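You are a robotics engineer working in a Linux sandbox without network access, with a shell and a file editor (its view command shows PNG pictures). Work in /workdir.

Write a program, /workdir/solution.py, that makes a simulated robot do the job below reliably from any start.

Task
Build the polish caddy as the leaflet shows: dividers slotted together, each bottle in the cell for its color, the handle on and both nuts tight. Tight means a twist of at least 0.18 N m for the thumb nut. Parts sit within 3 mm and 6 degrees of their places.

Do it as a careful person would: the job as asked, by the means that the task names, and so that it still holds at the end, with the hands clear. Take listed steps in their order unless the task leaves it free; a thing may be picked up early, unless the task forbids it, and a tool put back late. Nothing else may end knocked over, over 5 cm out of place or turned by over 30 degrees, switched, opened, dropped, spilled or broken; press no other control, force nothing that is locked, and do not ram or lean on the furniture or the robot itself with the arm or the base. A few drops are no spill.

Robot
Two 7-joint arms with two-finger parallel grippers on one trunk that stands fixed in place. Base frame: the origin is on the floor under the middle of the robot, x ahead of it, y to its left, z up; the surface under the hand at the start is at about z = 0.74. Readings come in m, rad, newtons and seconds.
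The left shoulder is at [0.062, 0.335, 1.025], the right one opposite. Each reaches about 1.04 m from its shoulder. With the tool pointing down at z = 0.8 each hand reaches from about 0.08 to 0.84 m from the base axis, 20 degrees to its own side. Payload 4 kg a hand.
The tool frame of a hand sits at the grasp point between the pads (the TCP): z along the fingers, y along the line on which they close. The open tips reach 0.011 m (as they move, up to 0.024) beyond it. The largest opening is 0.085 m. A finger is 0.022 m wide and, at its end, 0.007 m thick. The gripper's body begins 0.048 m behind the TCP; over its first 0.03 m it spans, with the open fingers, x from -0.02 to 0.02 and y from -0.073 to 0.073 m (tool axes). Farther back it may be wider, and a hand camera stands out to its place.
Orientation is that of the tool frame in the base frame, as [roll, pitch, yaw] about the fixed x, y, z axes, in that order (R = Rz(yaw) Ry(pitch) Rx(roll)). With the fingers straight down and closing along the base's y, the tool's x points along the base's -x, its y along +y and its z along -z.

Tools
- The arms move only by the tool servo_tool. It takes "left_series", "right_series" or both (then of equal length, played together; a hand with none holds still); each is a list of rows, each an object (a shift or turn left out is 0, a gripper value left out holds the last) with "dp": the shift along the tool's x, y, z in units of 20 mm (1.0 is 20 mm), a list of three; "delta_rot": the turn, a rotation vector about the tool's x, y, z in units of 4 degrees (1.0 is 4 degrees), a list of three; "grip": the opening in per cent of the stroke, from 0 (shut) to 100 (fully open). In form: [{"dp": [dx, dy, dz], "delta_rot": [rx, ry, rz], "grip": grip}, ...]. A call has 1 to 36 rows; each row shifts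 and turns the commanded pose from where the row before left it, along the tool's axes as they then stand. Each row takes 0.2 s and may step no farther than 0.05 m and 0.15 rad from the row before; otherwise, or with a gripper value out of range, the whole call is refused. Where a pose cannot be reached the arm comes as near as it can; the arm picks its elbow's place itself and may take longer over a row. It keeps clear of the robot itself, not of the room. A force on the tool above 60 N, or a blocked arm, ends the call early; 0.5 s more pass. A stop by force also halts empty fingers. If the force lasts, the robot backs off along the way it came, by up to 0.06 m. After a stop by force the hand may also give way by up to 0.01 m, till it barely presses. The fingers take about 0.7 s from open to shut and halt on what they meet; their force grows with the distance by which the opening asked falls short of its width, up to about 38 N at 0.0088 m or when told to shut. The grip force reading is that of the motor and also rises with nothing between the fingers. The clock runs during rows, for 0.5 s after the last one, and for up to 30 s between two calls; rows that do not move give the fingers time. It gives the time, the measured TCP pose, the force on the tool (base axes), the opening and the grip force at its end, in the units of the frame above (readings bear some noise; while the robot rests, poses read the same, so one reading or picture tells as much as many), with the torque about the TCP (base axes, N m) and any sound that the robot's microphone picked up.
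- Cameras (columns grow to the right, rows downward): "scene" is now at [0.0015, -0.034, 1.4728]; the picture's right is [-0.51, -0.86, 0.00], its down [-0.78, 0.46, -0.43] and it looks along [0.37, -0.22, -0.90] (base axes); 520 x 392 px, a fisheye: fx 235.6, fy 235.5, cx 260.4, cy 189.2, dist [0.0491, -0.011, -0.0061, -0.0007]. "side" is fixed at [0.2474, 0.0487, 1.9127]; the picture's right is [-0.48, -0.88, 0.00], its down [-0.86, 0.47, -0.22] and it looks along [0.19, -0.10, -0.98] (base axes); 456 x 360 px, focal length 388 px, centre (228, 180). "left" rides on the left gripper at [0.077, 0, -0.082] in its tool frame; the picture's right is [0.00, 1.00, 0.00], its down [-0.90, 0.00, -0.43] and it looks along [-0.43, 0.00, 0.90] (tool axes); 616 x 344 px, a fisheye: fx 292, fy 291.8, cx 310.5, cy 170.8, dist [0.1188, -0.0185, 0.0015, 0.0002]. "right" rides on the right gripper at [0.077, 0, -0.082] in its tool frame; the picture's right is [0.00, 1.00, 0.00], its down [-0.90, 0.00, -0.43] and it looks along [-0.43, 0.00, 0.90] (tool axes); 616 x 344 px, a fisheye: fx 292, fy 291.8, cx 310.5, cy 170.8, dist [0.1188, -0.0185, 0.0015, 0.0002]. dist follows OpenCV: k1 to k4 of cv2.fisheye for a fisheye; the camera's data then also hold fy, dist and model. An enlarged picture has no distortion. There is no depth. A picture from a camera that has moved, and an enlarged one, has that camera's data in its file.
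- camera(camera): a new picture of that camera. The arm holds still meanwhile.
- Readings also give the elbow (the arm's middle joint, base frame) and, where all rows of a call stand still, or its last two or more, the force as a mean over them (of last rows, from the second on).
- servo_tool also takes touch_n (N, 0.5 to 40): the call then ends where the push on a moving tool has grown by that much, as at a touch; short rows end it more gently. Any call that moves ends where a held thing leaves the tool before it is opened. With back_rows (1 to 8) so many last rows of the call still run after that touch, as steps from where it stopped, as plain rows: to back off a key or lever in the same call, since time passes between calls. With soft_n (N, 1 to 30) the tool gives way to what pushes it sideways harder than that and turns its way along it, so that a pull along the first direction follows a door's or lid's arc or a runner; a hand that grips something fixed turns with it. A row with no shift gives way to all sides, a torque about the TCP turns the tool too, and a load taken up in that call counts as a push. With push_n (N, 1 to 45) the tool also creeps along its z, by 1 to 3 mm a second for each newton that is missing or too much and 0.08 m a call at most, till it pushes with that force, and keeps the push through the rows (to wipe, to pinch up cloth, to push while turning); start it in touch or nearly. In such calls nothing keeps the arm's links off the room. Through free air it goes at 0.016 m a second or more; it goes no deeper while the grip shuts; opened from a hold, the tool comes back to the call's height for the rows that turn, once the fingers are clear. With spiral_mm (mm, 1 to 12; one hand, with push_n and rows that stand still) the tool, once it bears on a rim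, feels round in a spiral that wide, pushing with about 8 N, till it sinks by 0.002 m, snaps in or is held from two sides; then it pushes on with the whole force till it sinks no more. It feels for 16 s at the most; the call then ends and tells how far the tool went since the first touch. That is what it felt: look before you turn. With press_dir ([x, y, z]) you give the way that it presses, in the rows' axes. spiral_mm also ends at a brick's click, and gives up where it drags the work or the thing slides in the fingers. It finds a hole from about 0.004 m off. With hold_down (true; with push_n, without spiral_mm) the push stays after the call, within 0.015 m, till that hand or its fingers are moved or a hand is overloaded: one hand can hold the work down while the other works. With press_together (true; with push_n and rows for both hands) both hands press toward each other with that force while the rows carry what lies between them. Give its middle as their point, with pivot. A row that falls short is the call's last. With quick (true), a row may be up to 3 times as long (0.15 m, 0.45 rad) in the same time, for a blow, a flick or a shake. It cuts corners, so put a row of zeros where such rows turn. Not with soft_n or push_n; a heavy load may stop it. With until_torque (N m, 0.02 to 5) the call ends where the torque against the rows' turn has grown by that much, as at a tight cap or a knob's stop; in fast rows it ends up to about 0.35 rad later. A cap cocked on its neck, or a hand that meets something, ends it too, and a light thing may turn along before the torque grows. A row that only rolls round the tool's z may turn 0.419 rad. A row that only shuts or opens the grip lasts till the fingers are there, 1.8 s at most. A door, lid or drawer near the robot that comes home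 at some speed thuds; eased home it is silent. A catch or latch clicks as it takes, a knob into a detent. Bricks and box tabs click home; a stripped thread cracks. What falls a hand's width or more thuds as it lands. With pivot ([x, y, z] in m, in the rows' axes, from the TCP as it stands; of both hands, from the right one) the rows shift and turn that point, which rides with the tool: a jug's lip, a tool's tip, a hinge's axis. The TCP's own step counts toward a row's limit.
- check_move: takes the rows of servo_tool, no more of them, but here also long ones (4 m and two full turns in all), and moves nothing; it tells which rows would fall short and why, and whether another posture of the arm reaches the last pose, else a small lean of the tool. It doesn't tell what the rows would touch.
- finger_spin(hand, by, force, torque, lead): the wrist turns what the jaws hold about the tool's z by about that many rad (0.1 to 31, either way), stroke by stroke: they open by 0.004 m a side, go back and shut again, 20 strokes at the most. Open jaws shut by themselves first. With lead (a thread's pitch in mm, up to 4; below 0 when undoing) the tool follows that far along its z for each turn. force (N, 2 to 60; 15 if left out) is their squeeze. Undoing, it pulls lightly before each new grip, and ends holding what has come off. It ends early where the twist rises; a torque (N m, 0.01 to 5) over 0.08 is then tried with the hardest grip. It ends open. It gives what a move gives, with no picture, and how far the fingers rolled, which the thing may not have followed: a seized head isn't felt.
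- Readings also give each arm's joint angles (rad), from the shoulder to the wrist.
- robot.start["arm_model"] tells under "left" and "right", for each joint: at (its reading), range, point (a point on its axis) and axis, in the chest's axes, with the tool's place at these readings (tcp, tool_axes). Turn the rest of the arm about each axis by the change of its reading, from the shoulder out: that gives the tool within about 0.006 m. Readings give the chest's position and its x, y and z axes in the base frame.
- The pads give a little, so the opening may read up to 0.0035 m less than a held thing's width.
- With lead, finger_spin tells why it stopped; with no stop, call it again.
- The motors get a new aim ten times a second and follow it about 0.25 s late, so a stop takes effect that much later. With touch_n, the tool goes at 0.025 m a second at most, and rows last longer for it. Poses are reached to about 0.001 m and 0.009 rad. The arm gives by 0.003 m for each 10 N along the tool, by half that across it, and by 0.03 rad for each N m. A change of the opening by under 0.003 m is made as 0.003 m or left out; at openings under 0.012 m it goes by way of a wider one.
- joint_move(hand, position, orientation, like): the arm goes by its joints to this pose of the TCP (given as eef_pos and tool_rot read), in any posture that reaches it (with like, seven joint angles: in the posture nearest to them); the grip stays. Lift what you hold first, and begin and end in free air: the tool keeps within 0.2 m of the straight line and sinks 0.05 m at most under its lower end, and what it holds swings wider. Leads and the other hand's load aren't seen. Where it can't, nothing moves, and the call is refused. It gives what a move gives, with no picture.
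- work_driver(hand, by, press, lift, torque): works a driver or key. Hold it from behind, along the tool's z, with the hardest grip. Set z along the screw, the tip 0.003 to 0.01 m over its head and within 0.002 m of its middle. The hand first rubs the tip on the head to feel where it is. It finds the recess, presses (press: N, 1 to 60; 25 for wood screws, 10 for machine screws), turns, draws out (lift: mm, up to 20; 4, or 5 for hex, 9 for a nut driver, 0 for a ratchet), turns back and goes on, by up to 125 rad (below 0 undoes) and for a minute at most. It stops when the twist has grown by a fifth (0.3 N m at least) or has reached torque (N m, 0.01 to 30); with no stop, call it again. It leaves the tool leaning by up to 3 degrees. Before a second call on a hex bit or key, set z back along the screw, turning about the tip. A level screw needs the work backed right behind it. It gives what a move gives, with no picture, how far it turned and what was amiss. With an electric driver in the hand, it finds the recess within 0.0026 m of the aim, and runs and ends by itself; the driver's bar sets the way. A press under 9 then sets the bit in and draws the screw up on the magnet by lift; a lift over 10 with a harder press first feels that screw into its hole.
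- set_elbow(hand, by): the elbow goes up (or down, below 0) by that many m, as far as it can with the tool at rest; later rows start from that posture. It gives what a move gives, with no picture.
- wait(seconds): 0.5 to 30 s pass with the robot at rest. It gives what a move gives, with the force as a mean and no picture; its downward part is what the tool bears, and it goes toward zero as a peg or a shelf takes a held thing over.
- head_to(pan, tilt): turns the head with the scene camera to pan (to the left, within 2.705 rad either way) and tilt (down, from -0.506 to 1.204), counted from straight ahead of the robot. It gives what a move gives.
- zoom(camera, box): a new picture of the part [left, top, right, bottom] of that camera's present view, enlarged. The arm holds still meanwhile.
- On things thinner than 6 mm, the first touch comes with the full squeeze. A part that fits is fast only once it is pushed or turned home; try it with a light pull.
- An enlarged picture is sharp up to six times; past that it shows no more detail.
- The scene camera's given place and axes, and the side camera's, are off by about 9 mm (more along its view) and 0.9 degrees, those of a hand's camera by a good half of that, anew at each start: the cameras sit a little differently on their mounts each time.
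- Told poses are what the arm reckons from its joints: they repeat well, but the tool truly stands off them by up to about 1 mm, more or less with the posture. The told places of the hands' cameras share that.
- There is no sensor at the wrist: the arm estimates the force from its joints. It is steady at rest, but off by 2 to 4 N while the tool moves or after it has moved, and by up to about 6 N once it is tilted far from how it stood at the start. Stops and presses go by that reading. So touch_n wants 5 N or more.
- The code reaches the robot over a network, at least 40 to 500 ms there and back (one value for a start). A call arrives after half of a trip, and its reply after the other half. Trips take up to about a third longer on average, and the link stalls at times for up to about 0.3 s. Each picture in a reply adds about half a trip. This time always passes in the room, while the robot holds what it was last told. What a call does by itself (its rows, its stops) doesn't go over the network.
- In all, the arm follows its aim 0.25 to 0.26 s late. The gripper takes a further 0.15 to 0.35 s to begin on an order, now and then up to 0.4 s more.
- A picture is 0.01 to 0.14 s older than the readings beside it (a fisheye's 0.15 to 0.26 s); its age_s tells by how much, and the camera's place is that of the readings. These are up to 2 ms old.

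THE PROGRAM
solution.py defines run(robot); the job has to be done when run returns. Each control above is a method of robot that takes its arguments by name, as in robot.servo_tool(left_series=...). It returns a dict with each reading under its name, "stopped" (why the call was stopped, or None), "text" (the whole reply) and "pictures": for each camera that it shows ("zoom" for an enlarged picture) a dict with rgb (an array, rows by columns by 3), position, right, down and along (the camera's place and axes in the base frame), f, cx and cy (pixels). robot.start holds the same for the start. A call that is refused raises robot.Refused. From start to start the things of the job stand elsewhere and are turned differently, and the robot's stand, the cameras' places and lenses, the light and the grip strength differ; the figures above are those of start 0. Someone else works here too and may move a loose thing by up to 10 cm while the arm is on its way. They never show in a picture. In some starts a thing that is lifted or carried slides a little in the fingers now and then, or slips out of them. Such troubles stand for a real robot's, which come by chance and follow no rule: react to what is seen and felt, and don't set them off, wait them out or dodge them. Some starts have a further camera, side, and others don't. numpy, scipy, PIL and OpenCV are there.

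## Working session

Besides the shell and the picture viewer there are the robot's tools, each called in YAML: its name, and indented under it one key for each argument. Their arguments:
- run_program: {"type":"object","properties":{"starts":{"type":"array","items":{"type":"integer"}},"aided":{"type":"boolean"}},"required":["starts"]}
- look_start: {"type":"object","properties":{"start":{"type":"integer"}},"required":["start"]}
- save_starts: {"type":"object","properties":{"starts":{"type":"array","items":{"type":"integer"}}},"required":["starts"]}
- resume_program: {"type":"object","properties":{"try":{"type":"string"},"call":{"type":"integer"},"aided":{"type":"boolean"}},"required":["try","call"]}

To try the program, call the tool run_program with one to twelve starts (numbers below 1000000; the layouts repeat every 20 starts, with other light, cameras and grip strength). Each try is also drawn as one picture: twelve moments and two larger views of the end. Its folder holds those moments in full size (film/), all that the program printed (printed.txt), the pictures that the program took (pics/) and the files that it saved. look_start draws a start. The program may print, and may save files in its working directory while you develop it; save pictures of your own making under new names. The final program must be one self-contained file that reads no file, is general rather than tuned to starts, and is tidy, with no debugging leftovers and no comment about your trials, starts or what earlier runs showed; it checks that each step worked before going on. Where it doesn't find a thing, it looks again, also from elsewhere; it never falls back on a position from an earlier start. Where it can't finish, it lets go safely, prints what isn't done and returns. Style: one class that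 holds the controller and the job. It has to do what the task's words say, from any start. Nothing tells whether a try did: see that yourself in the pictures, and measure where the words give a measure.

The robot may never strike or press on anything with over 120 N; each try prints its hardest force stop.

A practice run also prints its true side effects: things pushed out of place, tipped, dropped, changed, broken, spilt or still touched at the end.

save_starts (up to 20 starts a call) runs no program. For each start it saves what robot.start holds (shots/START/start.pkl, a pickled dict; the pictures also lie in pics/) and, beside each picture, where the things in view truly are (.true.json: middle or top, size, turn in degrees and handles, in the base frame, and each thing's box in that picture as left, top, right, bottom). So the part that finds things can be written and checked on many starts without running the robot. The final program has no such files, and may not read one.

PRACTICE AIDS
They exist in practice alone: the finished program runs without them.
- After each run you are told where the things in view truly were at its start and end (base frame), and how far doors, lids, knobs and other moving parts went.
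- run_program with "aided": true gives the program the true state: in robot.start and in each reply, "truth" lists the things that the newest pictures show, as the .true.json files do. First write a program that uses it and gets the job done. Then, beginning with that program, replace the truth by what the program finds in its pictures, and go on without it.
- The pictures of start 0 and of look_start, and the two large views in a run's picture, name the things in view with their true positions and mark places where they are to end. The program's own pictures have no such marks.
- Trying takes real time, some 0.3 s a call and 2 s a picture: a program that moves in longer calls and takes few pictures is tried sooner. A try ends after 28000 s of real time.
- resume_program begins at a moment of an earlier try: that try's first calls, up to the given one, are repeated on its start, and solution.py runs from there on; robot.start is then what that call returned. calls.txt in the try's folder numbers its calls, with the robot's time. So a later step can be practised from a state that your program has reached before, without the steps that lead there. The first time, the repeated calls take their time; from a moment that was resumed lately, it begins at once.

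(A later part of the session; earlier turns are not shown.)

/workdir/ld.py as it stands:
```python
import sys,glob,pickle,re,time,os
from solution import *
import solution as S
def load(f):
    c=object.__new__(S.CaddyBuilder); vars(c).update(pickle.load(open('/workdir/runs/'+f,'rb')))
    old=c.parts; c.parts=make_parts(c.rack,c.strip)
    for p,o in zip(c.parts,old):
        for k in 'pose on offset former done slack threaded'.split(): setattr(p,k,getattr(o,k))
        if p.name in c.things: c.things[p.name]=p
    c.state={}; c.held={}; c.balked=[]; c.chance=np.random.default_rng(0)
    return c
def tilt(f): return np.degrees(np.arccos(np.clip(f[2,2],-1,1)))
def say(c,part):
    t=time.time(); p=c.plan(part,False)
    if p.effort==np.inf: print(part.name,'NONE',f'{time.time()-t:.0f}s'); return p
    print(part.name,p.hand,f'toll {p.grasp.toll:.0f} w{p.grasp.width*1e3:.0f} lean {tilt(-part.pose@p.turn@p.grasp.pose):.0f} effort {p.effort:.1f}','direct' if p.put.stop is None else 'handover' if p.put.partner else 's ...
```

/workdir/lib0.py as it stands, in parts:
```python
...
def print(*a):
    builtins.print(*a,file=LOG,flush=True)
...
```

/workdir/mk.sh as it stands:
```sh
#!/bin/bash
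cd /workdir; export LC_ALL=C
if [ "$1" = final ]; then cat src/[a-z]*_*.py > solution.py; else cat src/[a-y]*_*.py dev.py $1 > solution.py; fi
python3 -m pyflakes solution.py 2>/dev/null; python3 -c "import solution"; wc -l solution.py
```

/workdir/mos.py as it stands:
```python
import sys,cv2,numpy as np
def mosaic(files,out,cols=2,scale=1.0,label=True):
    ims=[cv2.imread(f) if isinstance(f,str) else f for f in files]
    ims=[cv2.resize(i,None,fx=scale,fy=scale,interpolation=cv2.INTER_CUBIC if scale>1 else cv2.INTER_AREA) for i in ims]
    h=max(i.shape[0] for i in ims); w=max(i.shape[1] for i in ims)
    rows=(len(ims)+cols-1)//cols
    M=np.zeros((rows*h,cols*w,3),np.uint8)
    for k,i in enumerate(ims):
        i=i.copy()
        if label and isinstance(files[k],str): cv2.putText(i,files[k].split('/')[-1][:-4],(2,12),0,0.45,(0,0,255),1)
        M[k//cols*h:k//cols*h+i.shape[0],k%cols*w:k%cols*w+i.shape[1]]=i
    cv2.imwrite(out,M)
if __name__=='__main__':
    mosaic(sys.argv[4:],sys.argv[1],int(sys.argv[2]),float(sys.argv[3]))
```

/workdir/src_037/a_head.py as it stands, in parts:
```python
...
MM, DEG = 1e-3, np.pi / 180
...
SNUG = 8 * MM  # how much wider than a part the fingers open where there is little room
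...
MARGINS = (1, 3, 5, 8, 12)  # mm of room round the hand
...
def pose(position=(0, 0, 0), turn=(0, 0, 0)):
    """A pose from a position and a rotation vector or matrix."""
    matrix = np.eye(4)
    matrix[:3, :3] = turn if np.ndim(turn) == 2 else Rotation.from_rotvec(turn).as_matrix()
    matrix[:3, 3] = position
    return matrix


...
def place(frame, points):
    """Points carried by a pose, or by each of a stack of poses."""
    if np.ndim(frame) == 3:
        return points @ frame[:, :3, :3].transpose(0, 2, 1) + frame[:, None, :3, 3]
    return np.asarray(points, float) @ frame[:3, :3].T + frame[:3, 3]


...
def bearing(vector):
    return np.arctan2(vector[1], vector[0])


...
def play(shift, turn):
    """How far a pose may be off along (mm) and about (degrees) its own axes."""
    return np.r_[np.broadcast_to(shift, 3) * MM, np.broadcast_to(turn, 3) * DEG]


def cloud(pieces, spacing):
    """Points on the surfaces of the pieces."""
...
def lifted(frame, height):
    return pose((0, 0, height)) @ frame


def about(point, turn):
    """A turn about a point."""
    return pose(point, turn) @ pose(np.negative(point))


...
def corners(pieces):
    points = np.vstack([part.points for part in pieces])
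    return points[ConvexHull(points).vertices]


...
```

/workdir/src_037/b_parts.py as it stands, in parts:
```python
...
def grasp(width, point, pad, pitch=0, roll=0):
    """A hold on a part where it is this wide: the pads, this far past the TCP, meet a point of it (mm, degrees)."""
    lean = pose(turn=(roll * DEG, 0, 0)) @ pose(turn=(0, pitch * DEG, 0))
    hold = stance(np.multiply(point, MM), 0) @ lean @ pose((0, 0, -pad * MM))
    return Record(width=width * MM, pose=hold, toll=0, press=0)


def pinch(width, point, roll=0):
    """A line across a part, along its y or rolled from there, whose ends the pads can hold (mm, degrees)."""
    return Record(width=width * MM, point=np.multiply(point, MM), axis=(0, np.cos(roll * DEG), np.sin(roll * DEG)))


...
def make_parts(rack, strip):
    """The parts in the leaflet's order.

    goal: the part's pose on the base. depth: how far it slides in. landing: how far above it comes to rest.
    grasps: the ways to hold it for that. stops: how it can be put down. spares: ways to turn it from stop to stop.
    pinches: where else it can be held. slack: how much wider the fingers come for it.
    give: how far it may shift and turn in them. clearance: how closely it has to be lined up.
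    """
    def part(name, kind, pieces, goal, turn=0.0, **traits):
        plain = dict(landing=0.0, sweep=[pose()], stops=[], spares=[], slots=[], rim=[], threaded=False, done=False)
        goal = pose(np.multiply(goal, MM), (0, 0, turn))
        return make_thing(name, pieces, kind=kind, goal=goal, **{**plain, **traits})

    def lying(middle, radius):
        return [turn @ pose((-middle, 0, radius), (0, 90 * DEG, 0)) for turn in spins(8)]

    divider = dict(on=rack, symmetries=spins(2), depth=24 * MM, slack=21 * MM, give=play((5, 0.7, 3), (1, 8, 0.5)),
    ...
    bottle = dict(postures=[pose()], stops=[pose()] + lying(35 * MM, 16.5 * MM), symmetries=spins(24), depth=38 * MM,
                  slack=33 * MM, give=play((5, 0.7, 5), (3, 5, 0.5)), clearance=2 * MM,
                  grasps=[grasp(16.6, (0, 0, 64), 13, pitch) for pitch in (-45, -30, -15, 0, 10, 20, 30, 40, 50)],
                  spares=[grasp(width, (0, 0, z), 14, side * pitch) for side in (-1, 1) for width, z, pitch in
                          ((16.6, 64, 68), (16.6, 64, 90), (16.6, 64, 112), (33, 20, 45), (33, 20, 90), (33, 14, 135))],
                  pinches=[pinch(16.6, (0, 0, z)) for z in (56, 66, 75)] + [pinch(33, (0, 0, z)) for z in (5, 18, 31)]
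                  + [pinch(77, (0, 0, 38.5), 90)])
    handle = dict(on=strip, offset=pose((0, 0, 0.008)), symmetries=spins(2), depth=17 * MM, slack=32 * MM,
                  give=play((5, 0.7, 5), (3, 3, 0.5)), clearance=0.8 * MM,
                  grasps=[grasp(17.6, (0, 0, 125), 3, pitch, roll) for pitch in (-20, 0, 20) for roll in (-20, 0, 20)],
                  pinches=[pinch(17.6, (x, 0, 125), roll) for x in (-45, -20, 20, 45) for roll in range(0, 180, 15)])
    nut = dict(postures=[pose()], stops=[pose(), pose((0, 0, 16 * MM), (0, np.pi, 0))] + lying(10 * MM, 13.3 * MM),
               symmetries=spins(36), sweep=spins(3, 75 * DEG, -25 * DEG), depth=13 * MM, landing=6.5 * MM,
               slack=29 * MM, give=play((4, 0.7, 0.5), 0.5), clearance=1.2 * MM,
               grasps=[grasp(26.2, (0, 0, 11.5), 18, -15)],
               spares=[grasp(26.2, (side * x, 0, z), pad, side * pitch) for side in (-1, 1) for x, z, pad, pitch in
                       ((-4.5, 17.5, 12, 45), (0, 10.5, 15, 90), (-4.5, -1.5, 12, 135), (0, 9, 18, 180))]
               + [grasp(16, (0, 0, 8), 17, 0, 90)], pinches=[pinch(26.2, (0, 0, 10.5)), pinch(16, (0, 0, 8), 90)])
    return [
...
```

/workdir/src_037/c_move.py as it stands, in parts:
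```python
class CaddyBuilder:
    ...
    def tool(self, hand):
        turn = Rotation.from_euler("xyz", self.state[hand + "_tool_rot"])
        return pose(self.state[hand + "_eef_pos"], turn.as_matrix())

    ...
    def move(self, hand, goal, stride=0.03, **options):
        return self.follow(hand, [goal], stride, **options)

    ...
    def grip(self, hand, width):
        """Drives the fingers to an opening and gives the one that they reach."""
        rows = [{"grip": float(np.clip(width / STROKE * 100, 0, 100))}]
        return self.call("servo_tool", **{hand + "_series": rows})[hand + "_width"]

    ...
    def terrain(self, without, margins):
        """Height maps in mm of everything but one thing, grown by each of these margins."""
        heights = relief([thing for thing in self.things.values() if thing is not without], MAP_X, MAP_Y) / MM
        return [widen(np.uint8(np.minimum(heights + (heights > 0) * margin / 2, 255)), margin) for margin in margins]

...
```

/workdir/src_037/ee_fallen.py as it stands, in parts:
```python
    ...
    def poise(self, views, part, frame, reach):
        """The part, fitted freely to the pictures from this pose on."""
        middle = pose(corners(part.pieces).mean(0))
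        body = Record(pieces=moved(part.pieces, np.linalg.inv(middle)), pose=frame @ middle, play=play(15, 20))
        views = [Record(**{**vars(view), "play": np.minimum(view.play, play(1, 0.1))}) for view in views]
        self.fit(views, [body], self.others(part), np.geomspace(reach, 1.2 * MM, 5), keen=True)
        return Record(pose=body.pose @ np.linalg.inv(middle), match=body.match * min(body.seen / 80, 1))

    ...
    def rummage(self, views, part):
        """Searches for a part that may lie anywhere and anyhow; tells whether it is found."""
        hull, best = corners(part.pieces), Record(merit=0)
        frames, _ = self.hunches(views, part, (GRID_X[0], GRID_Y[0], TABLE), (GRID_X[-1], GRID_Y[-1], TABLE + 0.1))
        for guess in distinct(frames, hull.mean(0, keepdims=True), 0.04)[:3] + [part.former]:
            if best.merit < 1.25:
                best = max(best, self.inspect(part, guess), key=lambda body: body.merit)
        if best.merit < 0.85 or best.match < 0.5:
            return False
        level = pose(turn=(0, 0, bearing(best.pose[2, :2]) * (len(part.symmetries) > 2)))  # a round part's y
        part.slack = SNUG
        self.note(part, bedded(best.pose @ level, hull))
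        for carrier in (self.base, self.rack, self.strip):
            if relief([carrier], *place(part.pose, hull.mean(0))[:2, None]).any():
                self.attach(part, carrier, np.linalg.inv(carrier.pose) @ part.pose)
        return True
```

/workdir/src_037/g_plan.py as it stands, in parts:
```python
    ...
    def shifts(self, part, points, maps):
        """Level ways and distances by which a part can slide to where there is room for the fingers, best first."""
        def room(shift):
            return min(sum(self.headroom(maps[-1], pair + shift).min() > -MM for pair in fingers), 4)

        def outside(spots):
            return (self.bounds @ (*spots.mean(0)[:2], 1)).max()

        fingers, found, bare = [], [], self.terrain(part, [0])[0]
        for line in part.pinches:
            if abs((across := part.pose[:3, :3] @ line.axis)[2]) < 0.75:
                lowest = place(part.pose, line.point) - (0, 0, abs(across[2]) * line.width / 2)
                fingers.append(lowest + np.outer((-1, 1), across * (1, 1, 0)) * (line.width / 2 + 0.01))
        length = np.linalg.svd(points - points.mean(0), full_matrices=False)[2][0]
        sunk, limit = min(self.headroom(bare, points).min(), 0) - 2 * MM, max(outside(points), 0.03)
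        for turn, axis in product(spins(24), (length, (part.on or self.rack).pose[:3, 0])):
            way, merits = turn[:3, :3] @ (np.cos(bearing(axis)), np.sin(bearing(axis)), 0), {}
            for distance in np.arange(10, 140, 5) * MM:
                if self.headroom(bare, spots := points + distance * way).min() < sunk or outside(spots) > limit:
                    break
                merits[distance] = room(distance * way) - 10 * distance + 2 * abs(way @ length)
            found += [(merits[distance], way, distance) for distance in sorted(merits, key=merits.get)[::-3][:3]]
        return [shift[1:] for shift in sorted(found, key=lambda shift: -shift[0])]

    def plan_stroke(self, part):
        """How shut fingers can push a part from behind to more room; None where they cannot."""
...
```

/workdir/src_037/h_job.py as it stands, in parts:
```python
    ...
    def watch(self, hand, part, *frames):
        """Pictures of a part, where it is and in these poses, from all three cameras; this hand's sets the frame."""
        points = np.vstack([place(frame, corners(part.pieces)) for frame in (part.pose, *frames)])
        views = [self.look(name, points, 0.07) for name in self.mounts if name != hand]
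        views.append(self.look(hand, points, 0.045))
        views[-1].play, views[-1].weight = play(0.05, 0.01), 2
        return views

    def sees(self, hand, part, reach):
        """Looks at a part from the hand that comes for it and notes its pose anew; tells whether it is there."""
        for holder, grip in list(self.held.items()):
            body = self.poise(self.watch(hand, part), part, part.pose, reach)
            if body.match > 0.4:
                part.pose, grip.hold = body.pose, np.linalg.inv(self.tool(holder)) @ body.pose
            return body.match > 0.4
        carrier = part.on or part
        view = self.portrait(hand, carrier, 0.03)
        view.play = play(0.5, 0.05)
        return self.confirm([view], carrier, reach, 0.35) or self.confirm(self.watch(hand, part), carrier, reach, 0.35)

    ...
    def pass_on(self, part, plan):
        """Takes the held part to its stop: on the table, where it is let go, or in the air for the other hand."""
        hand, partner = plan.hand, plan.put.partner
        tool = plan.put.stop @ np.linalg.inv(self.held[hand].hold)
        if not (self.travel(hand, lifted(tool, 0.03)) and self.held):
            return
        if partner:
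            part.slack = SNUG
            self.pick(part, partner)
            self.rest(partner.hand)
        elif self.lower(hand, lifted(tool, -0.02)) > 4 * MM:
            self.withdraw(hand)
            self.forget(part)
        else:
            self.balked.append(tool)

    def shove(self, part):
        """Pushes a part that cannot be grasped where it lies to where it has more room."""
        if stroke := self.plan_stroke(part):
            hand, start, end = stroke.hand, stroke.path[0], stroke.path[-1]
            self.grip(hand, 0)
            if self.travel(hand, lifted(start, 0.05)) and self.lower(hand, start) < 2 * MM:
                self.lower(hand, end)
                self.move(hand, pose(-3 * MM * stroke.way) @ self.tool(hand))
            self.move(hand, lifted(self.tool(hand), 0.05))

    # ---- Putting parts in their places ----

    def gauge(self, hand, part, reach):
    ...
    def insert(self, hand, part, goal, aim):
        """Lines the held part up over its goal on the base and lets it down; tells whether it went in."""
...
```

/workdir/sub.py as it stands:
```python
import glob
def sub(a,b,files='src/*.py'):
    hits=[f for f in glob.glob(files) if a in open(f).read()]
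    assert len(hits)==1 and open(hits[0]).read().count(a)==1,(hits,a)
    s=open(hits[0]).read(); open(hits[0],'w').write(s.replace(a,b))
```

```bash
cd /workdir && export OMP_NUM_THREADS=1 && cat > /tmp/t1.py <<'E'
import sys; sys.path.insert(0,'/workdir')
from ld import *
for f,k in (('038_start67/state_133.pkl',1),('038_start67/state_228.pkl',1),('038_start62/state_190.pkl',2),('038_start62/state_228.pkl',2)):
    c=load(f); part=c.parts[k]; maps=c.terrain(part,MARGINS); pts=place(part.pose,cloud(part.pieces,2*MM))
    print(f,'in base frame',np.round(place(np.linalg.inv(c.base.pose),corners(part.pieces))*1e3).min(0),np.round(place(np.linalg.inv(c.base.pose),corners(part.pieces))*1e3).max(0))
    print('   in rack frame',np.round(place(np.linalg.inv(c.rack.pose),corners(part.pieces))*1e3).min(0),np.round(place(np.linalg.inv(c.rack.pose),corners(part.pieces))*1e3).max(0))
    for way,d in c.shifts(part,pts[::len(pts)//500+1],maps)[:6]: print('  ',np.round(np.degrees(bearing(way))),d)
    s=c.plan_stroke(part); print('  stroke',s.hand,np.degrees(bearing(s.way)),np.linalg.norm((s.path[-1]-s.path[0])[:3,3])-0.010,s.effort)
print(MARGINS,SNUG)
E
python3 /tmp/t1.py; ls runs/038_start67 | grep -E "^0(1[5-9]|2[0-5])"; ls runs/038_start62 | grep -E "^0(2[0-9]|3[0-5])"
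```

```text
038_start67/state_133.pkl in base frame [-122.  418. -740.] [-108.  504. -702.]
   in rack frame [ 386. -481. -740.] [ 392. -395. -702.]
   -115.0 0.01
   -122.0 0.01
   -107.0 0.01
   80.0 0.01
   -100.0 0.01
   -130.0 0.01
  stroke left -114.637076143769 0.009999999999999997 10.04001146745079
038_start67/state_228.pkl in base frame [-121.  418. -740.] [-108.  503. -702.]
   in rack frame [ 386. -481. -740.] [ 392. -395. -702.]
   -113.0 0.01
   67.0 0.01
   73.0 0.01
   -107.0 0.01
   58.0 0.01
   -122.0 0.01
  stroke left -113.36383110546542 0.00999999999999999 8.44003264059173
038_start62/state_190.pkl in base frame [ -95. -416. -740.] [ -81. -330. -702.]
   in rack frame [ 172. -450. -740.] [ 175. -364. -702.]
   175.0 0.02
   165.0 0.02
   175.0 0.035
   175.0 0.05
   180.0 0.01
   160.0 0.01
  stroke left 174.55401959959818 0.02000000000000004 12.378554662208428
038_start62/state_228.pkl in base frame [ -95. -416. -740.] [ -81. -330. -702.]
   in rack frame [ 171. -450. -740.] [ 174. -364. -702.]
   176.0 0.01
   -4.0 0.01
   165.0 0.01
   161.0 0.01
   176.0 0.025
   165.0 0.025
  stroke right 175.69766521608813 0.010000000000000018 14.63349238777386
(1, 3, 5, 8, 12) 0.008
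015_inspect_short_divider_1.jpg
016_over.jpg
017_inspect_short_divider_1.jpg
018_over.jpg
019_inspect_short_divider_1.jpg
020_over.jpg
021_inspect_short_divider_1.jpg
022_over.jpg
023_inspect_short_divider_1.jpg
024_over.jpg
025_inspect_short_divider_1.jpg
020_inspect_short_divider_2.jpg
021_over.jpg
022_inspect_short_divider_2.jpg
023_over.jpg
024_inspect_short_divider_2.jpg
025_over.jpg
026_inspect_short_divider_2.jpg
027_over.jpg
028.pkl
028_confirm_short_divider_2.jpg
029.pkl
029_confirm_short_divider_2.jpg
030_sees_short_divider_2.jpg
031_sees_short_divider_2.jpg
032_over.jpg
033.pkl
033_gauge_short_divider_2.jpg
034.pkl
034_gauge_short_divider_2.jpg
035.pkl
035_gauge_short_divider_2.jpg
```

```bash
cd /workdir && python3 mos.py /tmp/m.jpg 1 0.8 runs/038_start67/015_inspect_short_divider_1.jpg runs/038_start62/020_inspect_short_divider_2.jpg runs/038_start62/024_inspect_short_divider_2.jpg
```

```text
(no output)
```

View /tmp/m.jpg

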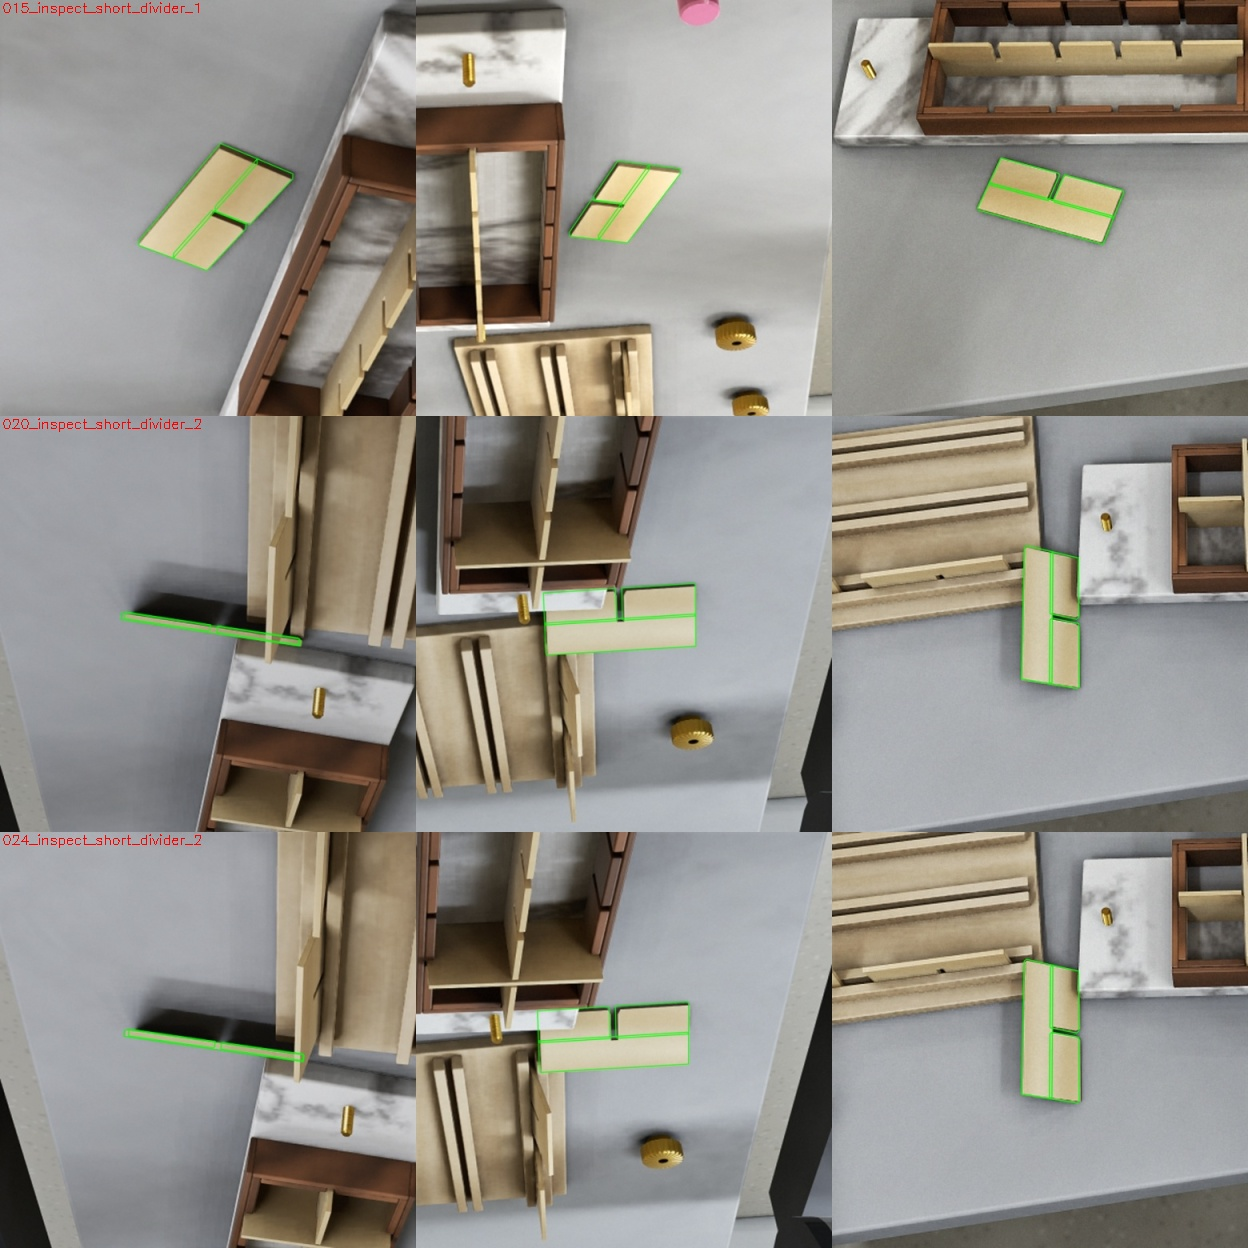

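```bash
cd /workdir && export OMP_NUM_THREADS=1 && cp -r src src_038 && python3 - <<'E'
from sub import sub
sub("for x in (-45, -20, 20, 45) for roll in range(0, 180, 15)])","for x in (-29, 29) for roll in range(0, 180, 15)])")
sub("""                  give=play((5, 0.7, 5), (3, 3, 0.5)), clearance=0.8 * MM,
""","""                  give=play((5, 0.7, 5), (3, 3, 0.5)), clearance=0.8 * MM, proof=0.65,
""")
sub("""    give: how far it may shift and turn in them. clearance: how closely it has to be lined up.
""","""    give: how far it may shift and turn in them. clearance: how closely it has to be lined up.
    proof: the least merit of a fit that tells where it has fallen.
""")
sub("""        plain = dict(landing=0.0, sweep=[pose()], stops=[], spares=[], slots=[], rim=[], threaded=False, done=False)
""","""        plain = dict(landing=0.0, sweep=[pose()], stops=[], spares=[], slots=[], rim=[], proof=0.85,
                     shoves=0, threaded=False, done=False)
""")
sub("""        if best.merit < 0.85 or best.match < 0.5:
            return False
""","""        if best.merit < part.proof or best.match < 0.5:
            if part.kind != "divider" or self.balked:
                return False
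            best.pose = part.former  # back in its slot and edge-on it would hardly show: the fingers will tell
""")
sub("""                merits[distance] = room(distance * way) - 10 * distance + 2 * abs(way @ length)
""","""                merits[distance] = room(distance * way) - 10 * abs(distance - wanted) + 2 * abs(way @ length)
""")
sub("""        fingers, found, bare = [], [], self.terrain(part, [0])[0]
""","""        fingers, found, bare, wanted = [], [], self.terrain(part, [0])[0], 0.03 * part.shoves
""")
sub("""            self.move(hand, lifted(self.tool(hand), 0.05))

    # ---- Putting""","""            self.move(hand, lifted(self.tool(hand), 0.05))
            part.shoves += 1

    # ---- Putting""")
sub("""            body = self.poise(self.watch(hand, part), part, part.pose, reach)
            if body.match > 0.4:
                part.pose, grip.hold = body.pose, np.linalg.inv(self.tool(holder)) @ body.pose
            return body.match > 0.4
""","""            views, pads, body = self.watch(hand, part), self.tool(holder) @ pose((0, 0, 0.013)), Record(match=0)
            for sag in sorted(range(-40, 41, 8), key=abs):  # its weight may have turned it between the pads
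                if body.match < 0.7:
                    start = about(pads[:3, 3], sag * DEG * pads[:3, 1]) @ part.pose
                    body = max(self.poise(views, part, start, reach), body, key=lambda body: body.match)
            if body.match > 0.4:
                part.pose, grip.hold = body.pose, np.linalg.inv(self.tool(holder)) @ body.pose
                grip.grasp = Record(width=grip.grasp.width, pose=np.linalg.inv(grip.hold), toll=0, press=0)
            return body.match > 0.4
""")
sub("lifted(tool, -0.02)) > 4 * MM","lifted(tool, -0.05)) > 4 * MM")
E
./mk.sh x9.py; grep -n "def about" -A4 src/a_head.py; cat > /tmp/t2.py <<'E'
import sys; sys.path.insert(0,'/workdir')
from ld import *
import glob
seen=set()
for f in sorted(glob.glob('/workdir/runs/03[48]_start*/state_*.pkl')):
    f=f[len('/workdir/runs/'):]
    d=pickle.load(open('/workdir/runs/'+f,'rb')); h=d['parts'][15]
    if d['held'] or h.pose is None or tilt(h.pose)<30 or 'handle' not in d['things']: continue
    key=(f[:11],tuple(np.round(h.pose[:2,3]*100)))
    if key in seen: continue
    seen.add(key); c=load(f); print(f,end=' '); say(c,c.parts[15]); sys.stdout.flush()
E
timeout 560 python3 /tmp/t2.py
```

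```text
1862 solution.py
189:def about(point, turn):
190-    """A turn about a point."""
191-    return pose(point, turn) @ pose(np.negative(point))
192-
193-
034_start53/state_1130.pkl handle NONE 1s
034_start53/state_1183.pkl handle NONE 1s
034_start53/state_1243.pkl handle NONE 1s
034_start54/state_641.pkl handle NONE 1s
034_start54/state_666.pkl handle NONE 1s
034_start54/state_935.pkl handle NONE 1s
034_start55/state_612.pkl handle right toll 7 w18 lean 40 effort 42.3 handover 2s
034_start56/state_595.pkl handle right toll 11 w18 lean 25 effort 228.4 stop 1s
034_start56/state_654.pkl handle right toll 17 w18 lean 30 effort 240.4 stop 1s
034_start56/state_712.pkl handle right toll 17 w18 lean 30 effort 241.2 stop 1s
034_start56/state_800.pkl handle right toll 17 w18 lean 30 effort 244.7 stop 1s
034_start56/state_858.pkl handle right toll 17 w18 lean 30 effort 255.4 stop 1s
034_start57/state_1299.pkl handle NONE 1s
034_start57/state_1324.pkl handle NONE 1s
034_start57/state_1409.pkl handle NONE 1s
034_start57/state_1434.pkl handle NONE 1s
034_start57/state_1459.pkl handle NONE 1s
034_start59/state_830.pkl handle left toll 7 w18 lean 40 effort 43.8 handover 9s
038_start63/state_923.pkl handle right toll 7 w18 lean 15 effort 218.9 stop 1s
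038_start64/state_1003.pkl handle right toll 7 w18 lean 40 effort 44.6 handover 2s
038_start64/state_917.pkl handle NONE 1s
038_start64/state_945.pkl handle right toll 11 w18 lean 15 effort 241.3 stop 1s
038_start64/state_978.pkl handle right toll 11 w18 lean 15 effort 241.3 stop 1s
038_start65/state_1006.pkl handle right toll 7 w18 lean 40 effort 43.1 handover 3s
038_start67/state_1135.pkl handle left toll 11 w18 lean 25 effort 52.2 handover 1s
038_start68/state_892.pkl handle left toll 9 w18 lean 40 effort 48.8 handover 3s
038_start70/state_991.pkl handle right toll 7 w18 lean 40 effort 42.0 handover 8s
038_start71/state_898.pkl handle right toll 7 w18 lean 40 effort 42.0 handover 8s
```

```bash
cd /workdir && export OMP_NUM_THREADS=1 && python3 - <<'E'
from sub import sub
sub("for x in (-29, 29) for roll","for x in (-36, 36) for roll")
E
./mk.sh x9.py; timeout 280 python3 /tmp/t2.py > /tmp/a36.txt & 
mkdir -p /tmp/old && cd /tmp/old && cp /workdir/final_037.py solution.py && cp /workdir/ld.py . && sed 's#/workdir.)#/tmp/old'"'"')#' /tmp/t2.py > t2.py && head -1 t2.py && OMP_NUM_THREADS=1 timeout 280 python3 t2.py > /tmp/a45.txt; wait; paste /tmp/a36.txt <(cut -d' ' -f3- /tmp/a45.txt) | column -t -s$'\t'
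```

```text
1862 solution.py
import sys; sys.path.insert(0,'/tmp/old')bash: column: command not found
```

```bash
paste /tmp/a36.txt <(cut -d' ' -f3- /tmp/a45.txt) | grep -v "NONE.*NONE"
```

```text
034_start53/state_1183.pkl handle NONE 1s	right toll 17 w18 lean 30 effort 244.8 stop 1s
034_start55/state_612.pkl handle right toll 7 w18 lean 20 effort 39.6 handover 3s	right toll 6 w18 lean 0 effort 38.7 handover 5s
034_start56/state_595.pkl handle right toll 11 w18 lean 25 effort 228.5 stop 1s	right toll 17 w18 lean 30 effort 55.0 handover 1s
034_start56/state_654.pkl handle right toll 17 w18 lean 30 effort 241.1 stop 1s	right toll 17 w18 lean 30 effort 55.2 handover 1s
034_start56/state_712.pkl handle right toll 17 w18 lean 30 effort 242.3 stop 1s	right toll 17 w18 lean 30 effort 55.6 handover 1s
034_start56/state_800.pkl handle right toll 17 w18 lean 30 effort 255.3 stop 1s	right toll 17 w18 lean 30 effort 241.4 stop 1s
034_start56/state_858.pkl handle NONE 1s	right toll 17 w18 lean 30 effort 242.7 stop 1s
034_start57/state_1324.pkl handle NONE 1s	right toll 17 w18 lean 30 effort 255.6 stop 1s
034_start59/state_830.pkl handle left toll 6 w18 lean 20 effort 40.7 handover 12s	left toll 6 w18 lean 3 effort 39.4 handover 25s
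038_start63/state_923.pkl handle right toll 11 w18 lean 25 effort 45.9 handover 1s	right toll 8 w18 lean 8 effort 41.4 handover 2s
038_start64/state_1003.pkl handle right toll 7 w18 lean 20 effort 44.5 handover 3s	right toll 7 w18 lean 20 effort 55.1 handover 6s
038_start64/state_945.pkl handle right toll 11 w18 lean 15 effort 241.3 stop 1s	right toll 11 w18 lean 15 effort 60.1 handover 2s
038_start64/state_978.pkl handle right toll 11 w18 lean 15 effort 241.3 stop 1s	left toll 12 w18 lean 21 effort 60.6 handover 2s
038_start65/state_1006.pkl handle right toll 7 w18 lean 20 effort 40.1 handover 4s	right toll 6 w18 lean 0 effort 39.1 handover 7s
038_start67/state_1135.pkl handle left toll 11 w18 lean 25 effort 47.2 handover 1s	left toll 8 w18 lean 8 effort 41.4 handover 2s
038_start68/state_892.pkl handle left toll 7 w18 lean 20 effort 44.7 handover 3s	left toll 8 w18 lean 20 effort 42.7 handover 5s
038_start70/state_991.pkl handle right toll 7 w18 lean 20 effort 39.2 handover 12s	left toll 6 w18 lean 0 effort 38.0 handover 24s
038_start71/state_898.pkl handle right toll 7 w18 lean 20 effort 39.2 handover 13s	right toll 6 w18 lean 0 effort 38.0 handover 27s
```

```bash
cd /workdir && export OMP_NUM_THREADS=1 && python3 - <<'E'
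from sub import sub
sub("""                  pinches=[pinch(17.6, (x, 0, 125), roll) for x in (-36, 36) for roll in range(0, 180, 15)])""",
"""                  pinches=[pinch(17.6, (side * x, 0, 125), roll, toll) for side in (-1, 1)
                           for x, toll in ((36, 0), (44, 15)) for roll in range(0, 180, 15)])""")
sub('''def pinch(width, point, roll=0):''','''def pinch(width, point, roll=0, toll=0):''')
sub('''    return Record(width=width * MM, point=np.multiply(point, MM), axis=(0, np.cos(roll * DEG), np.sin(roll * DEG)))''',
'''    axis = (0, np.cos(roll * DEG), np.sin(roll * DEG))
    return Record(width=width * MM, point=np.multiply(point, MM), axis=axis, toll=toll)''')
sub('''toll, press = 5 + 40 * slant ** 2 + 12 / (1 + depth), max(3 - depth, 0) * 0.9 * MM''','''toll, press = 5 + line.toll + 40 * slant ** 2 + 12 / (1 + depth), max(3 - depth, 0) * 0.9 * MM''')
E
./mk.sh x9.py; timeout 500 python3 /tmp/t2.py > /tmp/a36.txt; paste /tmp/a36.txt <(cut -d' ' -f3- /tmp/a45.txt) | grep -v "NONE.*NONE"
```

```text
1864 solution.py
034_start53/state_1183.pkl handle NONE 1s	right toll 17 w18 lean 30 effort 244.8 stop 1s
034_start55/state_612.pkl handle right toll 7 w18 lean 20 effort 39.6 handover 7s	right toll 6 w18 lean 0 effort 38.7 handover 5s
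034_start56/state_595.pkl handle right toll 32 w18 lean 30 effort 70.0 handover 1s	right toll 17 w18 lean 30 effort 55.0 handover 1s
034_start56/state_654.pkl handle right toll 32 w18 lean 30 effort 70.2 handover 1s	right toll 17 w18 lean 30 effort 55.2 handover 1s
034_start56/state_712.pkl handle right toll 32 w18 lean 30 effort 71.1 handover 1s	right toll 17 w18 lean 30 effort 55.6 handover 1s
034_start56/state_800.pkl handle right toll 17 w18 lean 30 effort 255.3 stop 1s	right toll 17 w18 lean 30 effort 241.4 stop 1s
034_start56/state_858.pkl handle NONE 1s	right toll 17 w18 lean 30 effort 242.7 stop 1s
034_start57/state_1324.pkl handle NONE 1s	right toll 17 w18 lean 30 effort 255.6 stop 1s
034_start59/state_830.pkl handle left toll 6 w18 lean 20 effort 40.7 handover 28s	left toll 6 w18 lean 3 effort 39.4 handover 25s
038_start63/state_923.pkl handle right toll 11 w18 lean 25 effort 45.9 handover 2s	right toll 8 w18 lean 8 effort 41.4 handover 2s
038_start64/state_1003.pkl handle right toll 7 w18 lean 20 effort 44.5 handover 7s	right toll 7 w18 lean 20 effort 55.1 handover 6s
038_start64/state_945.pkl handle right toll 26 w18 lean 15 effort 75.9 handover 2s	right toll 11 w18 lean 15 effort 60.1 handover 2s
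038_start64/state_978.pkl handle right toll 26 w18 lean 15 effort 75.9 handover 2s	left toll 12 w18 lean 21 effort 60.6 handover 2s
038_start65/state_1006.pkl handle right toll 7 w18 lean 20 effort 40.1 handover 10s	right toll 6 w18 lean 0 effort 39.1 handover 7s
038_start67/state_1135.pkl handle left toll 11 w18 lean 25 effort 47.2 handover 3s	left toll 8 w18 lean 8 effort 41.4 handover 2s
038_start68/state_892.pkl handle left toll 7 w18 lean 20 effort 44.7 handover 7s	left toll 8 w18 lean 20 effort 42.7 handover 5s
038_start70/state_991.pkl handle right toll 7 w18 lean 20 effort 39.2 handover 34s	left toll 6 w18 lean 0 effort 38.0 handover 24s
038_start71/state_898.pkl handle right toll 7 w18 lean 20 effort 39.2 handover 34s	right toll 6 w18 lean 0 effort 38.0 handover 27s
```

```bash
cd /workdir && ./mk.sh final && python3 unused.py solution.py; ./mk.sh x9.py; rm -rf runs/02[0-6]_start*/pics 2>/dev/null; df -h . | tail -1
```

```text
1699 solution.py
unused method __init__
unused func run
120
1864 solution.py
/dev/vda        252G   50G   32G  62% /
```

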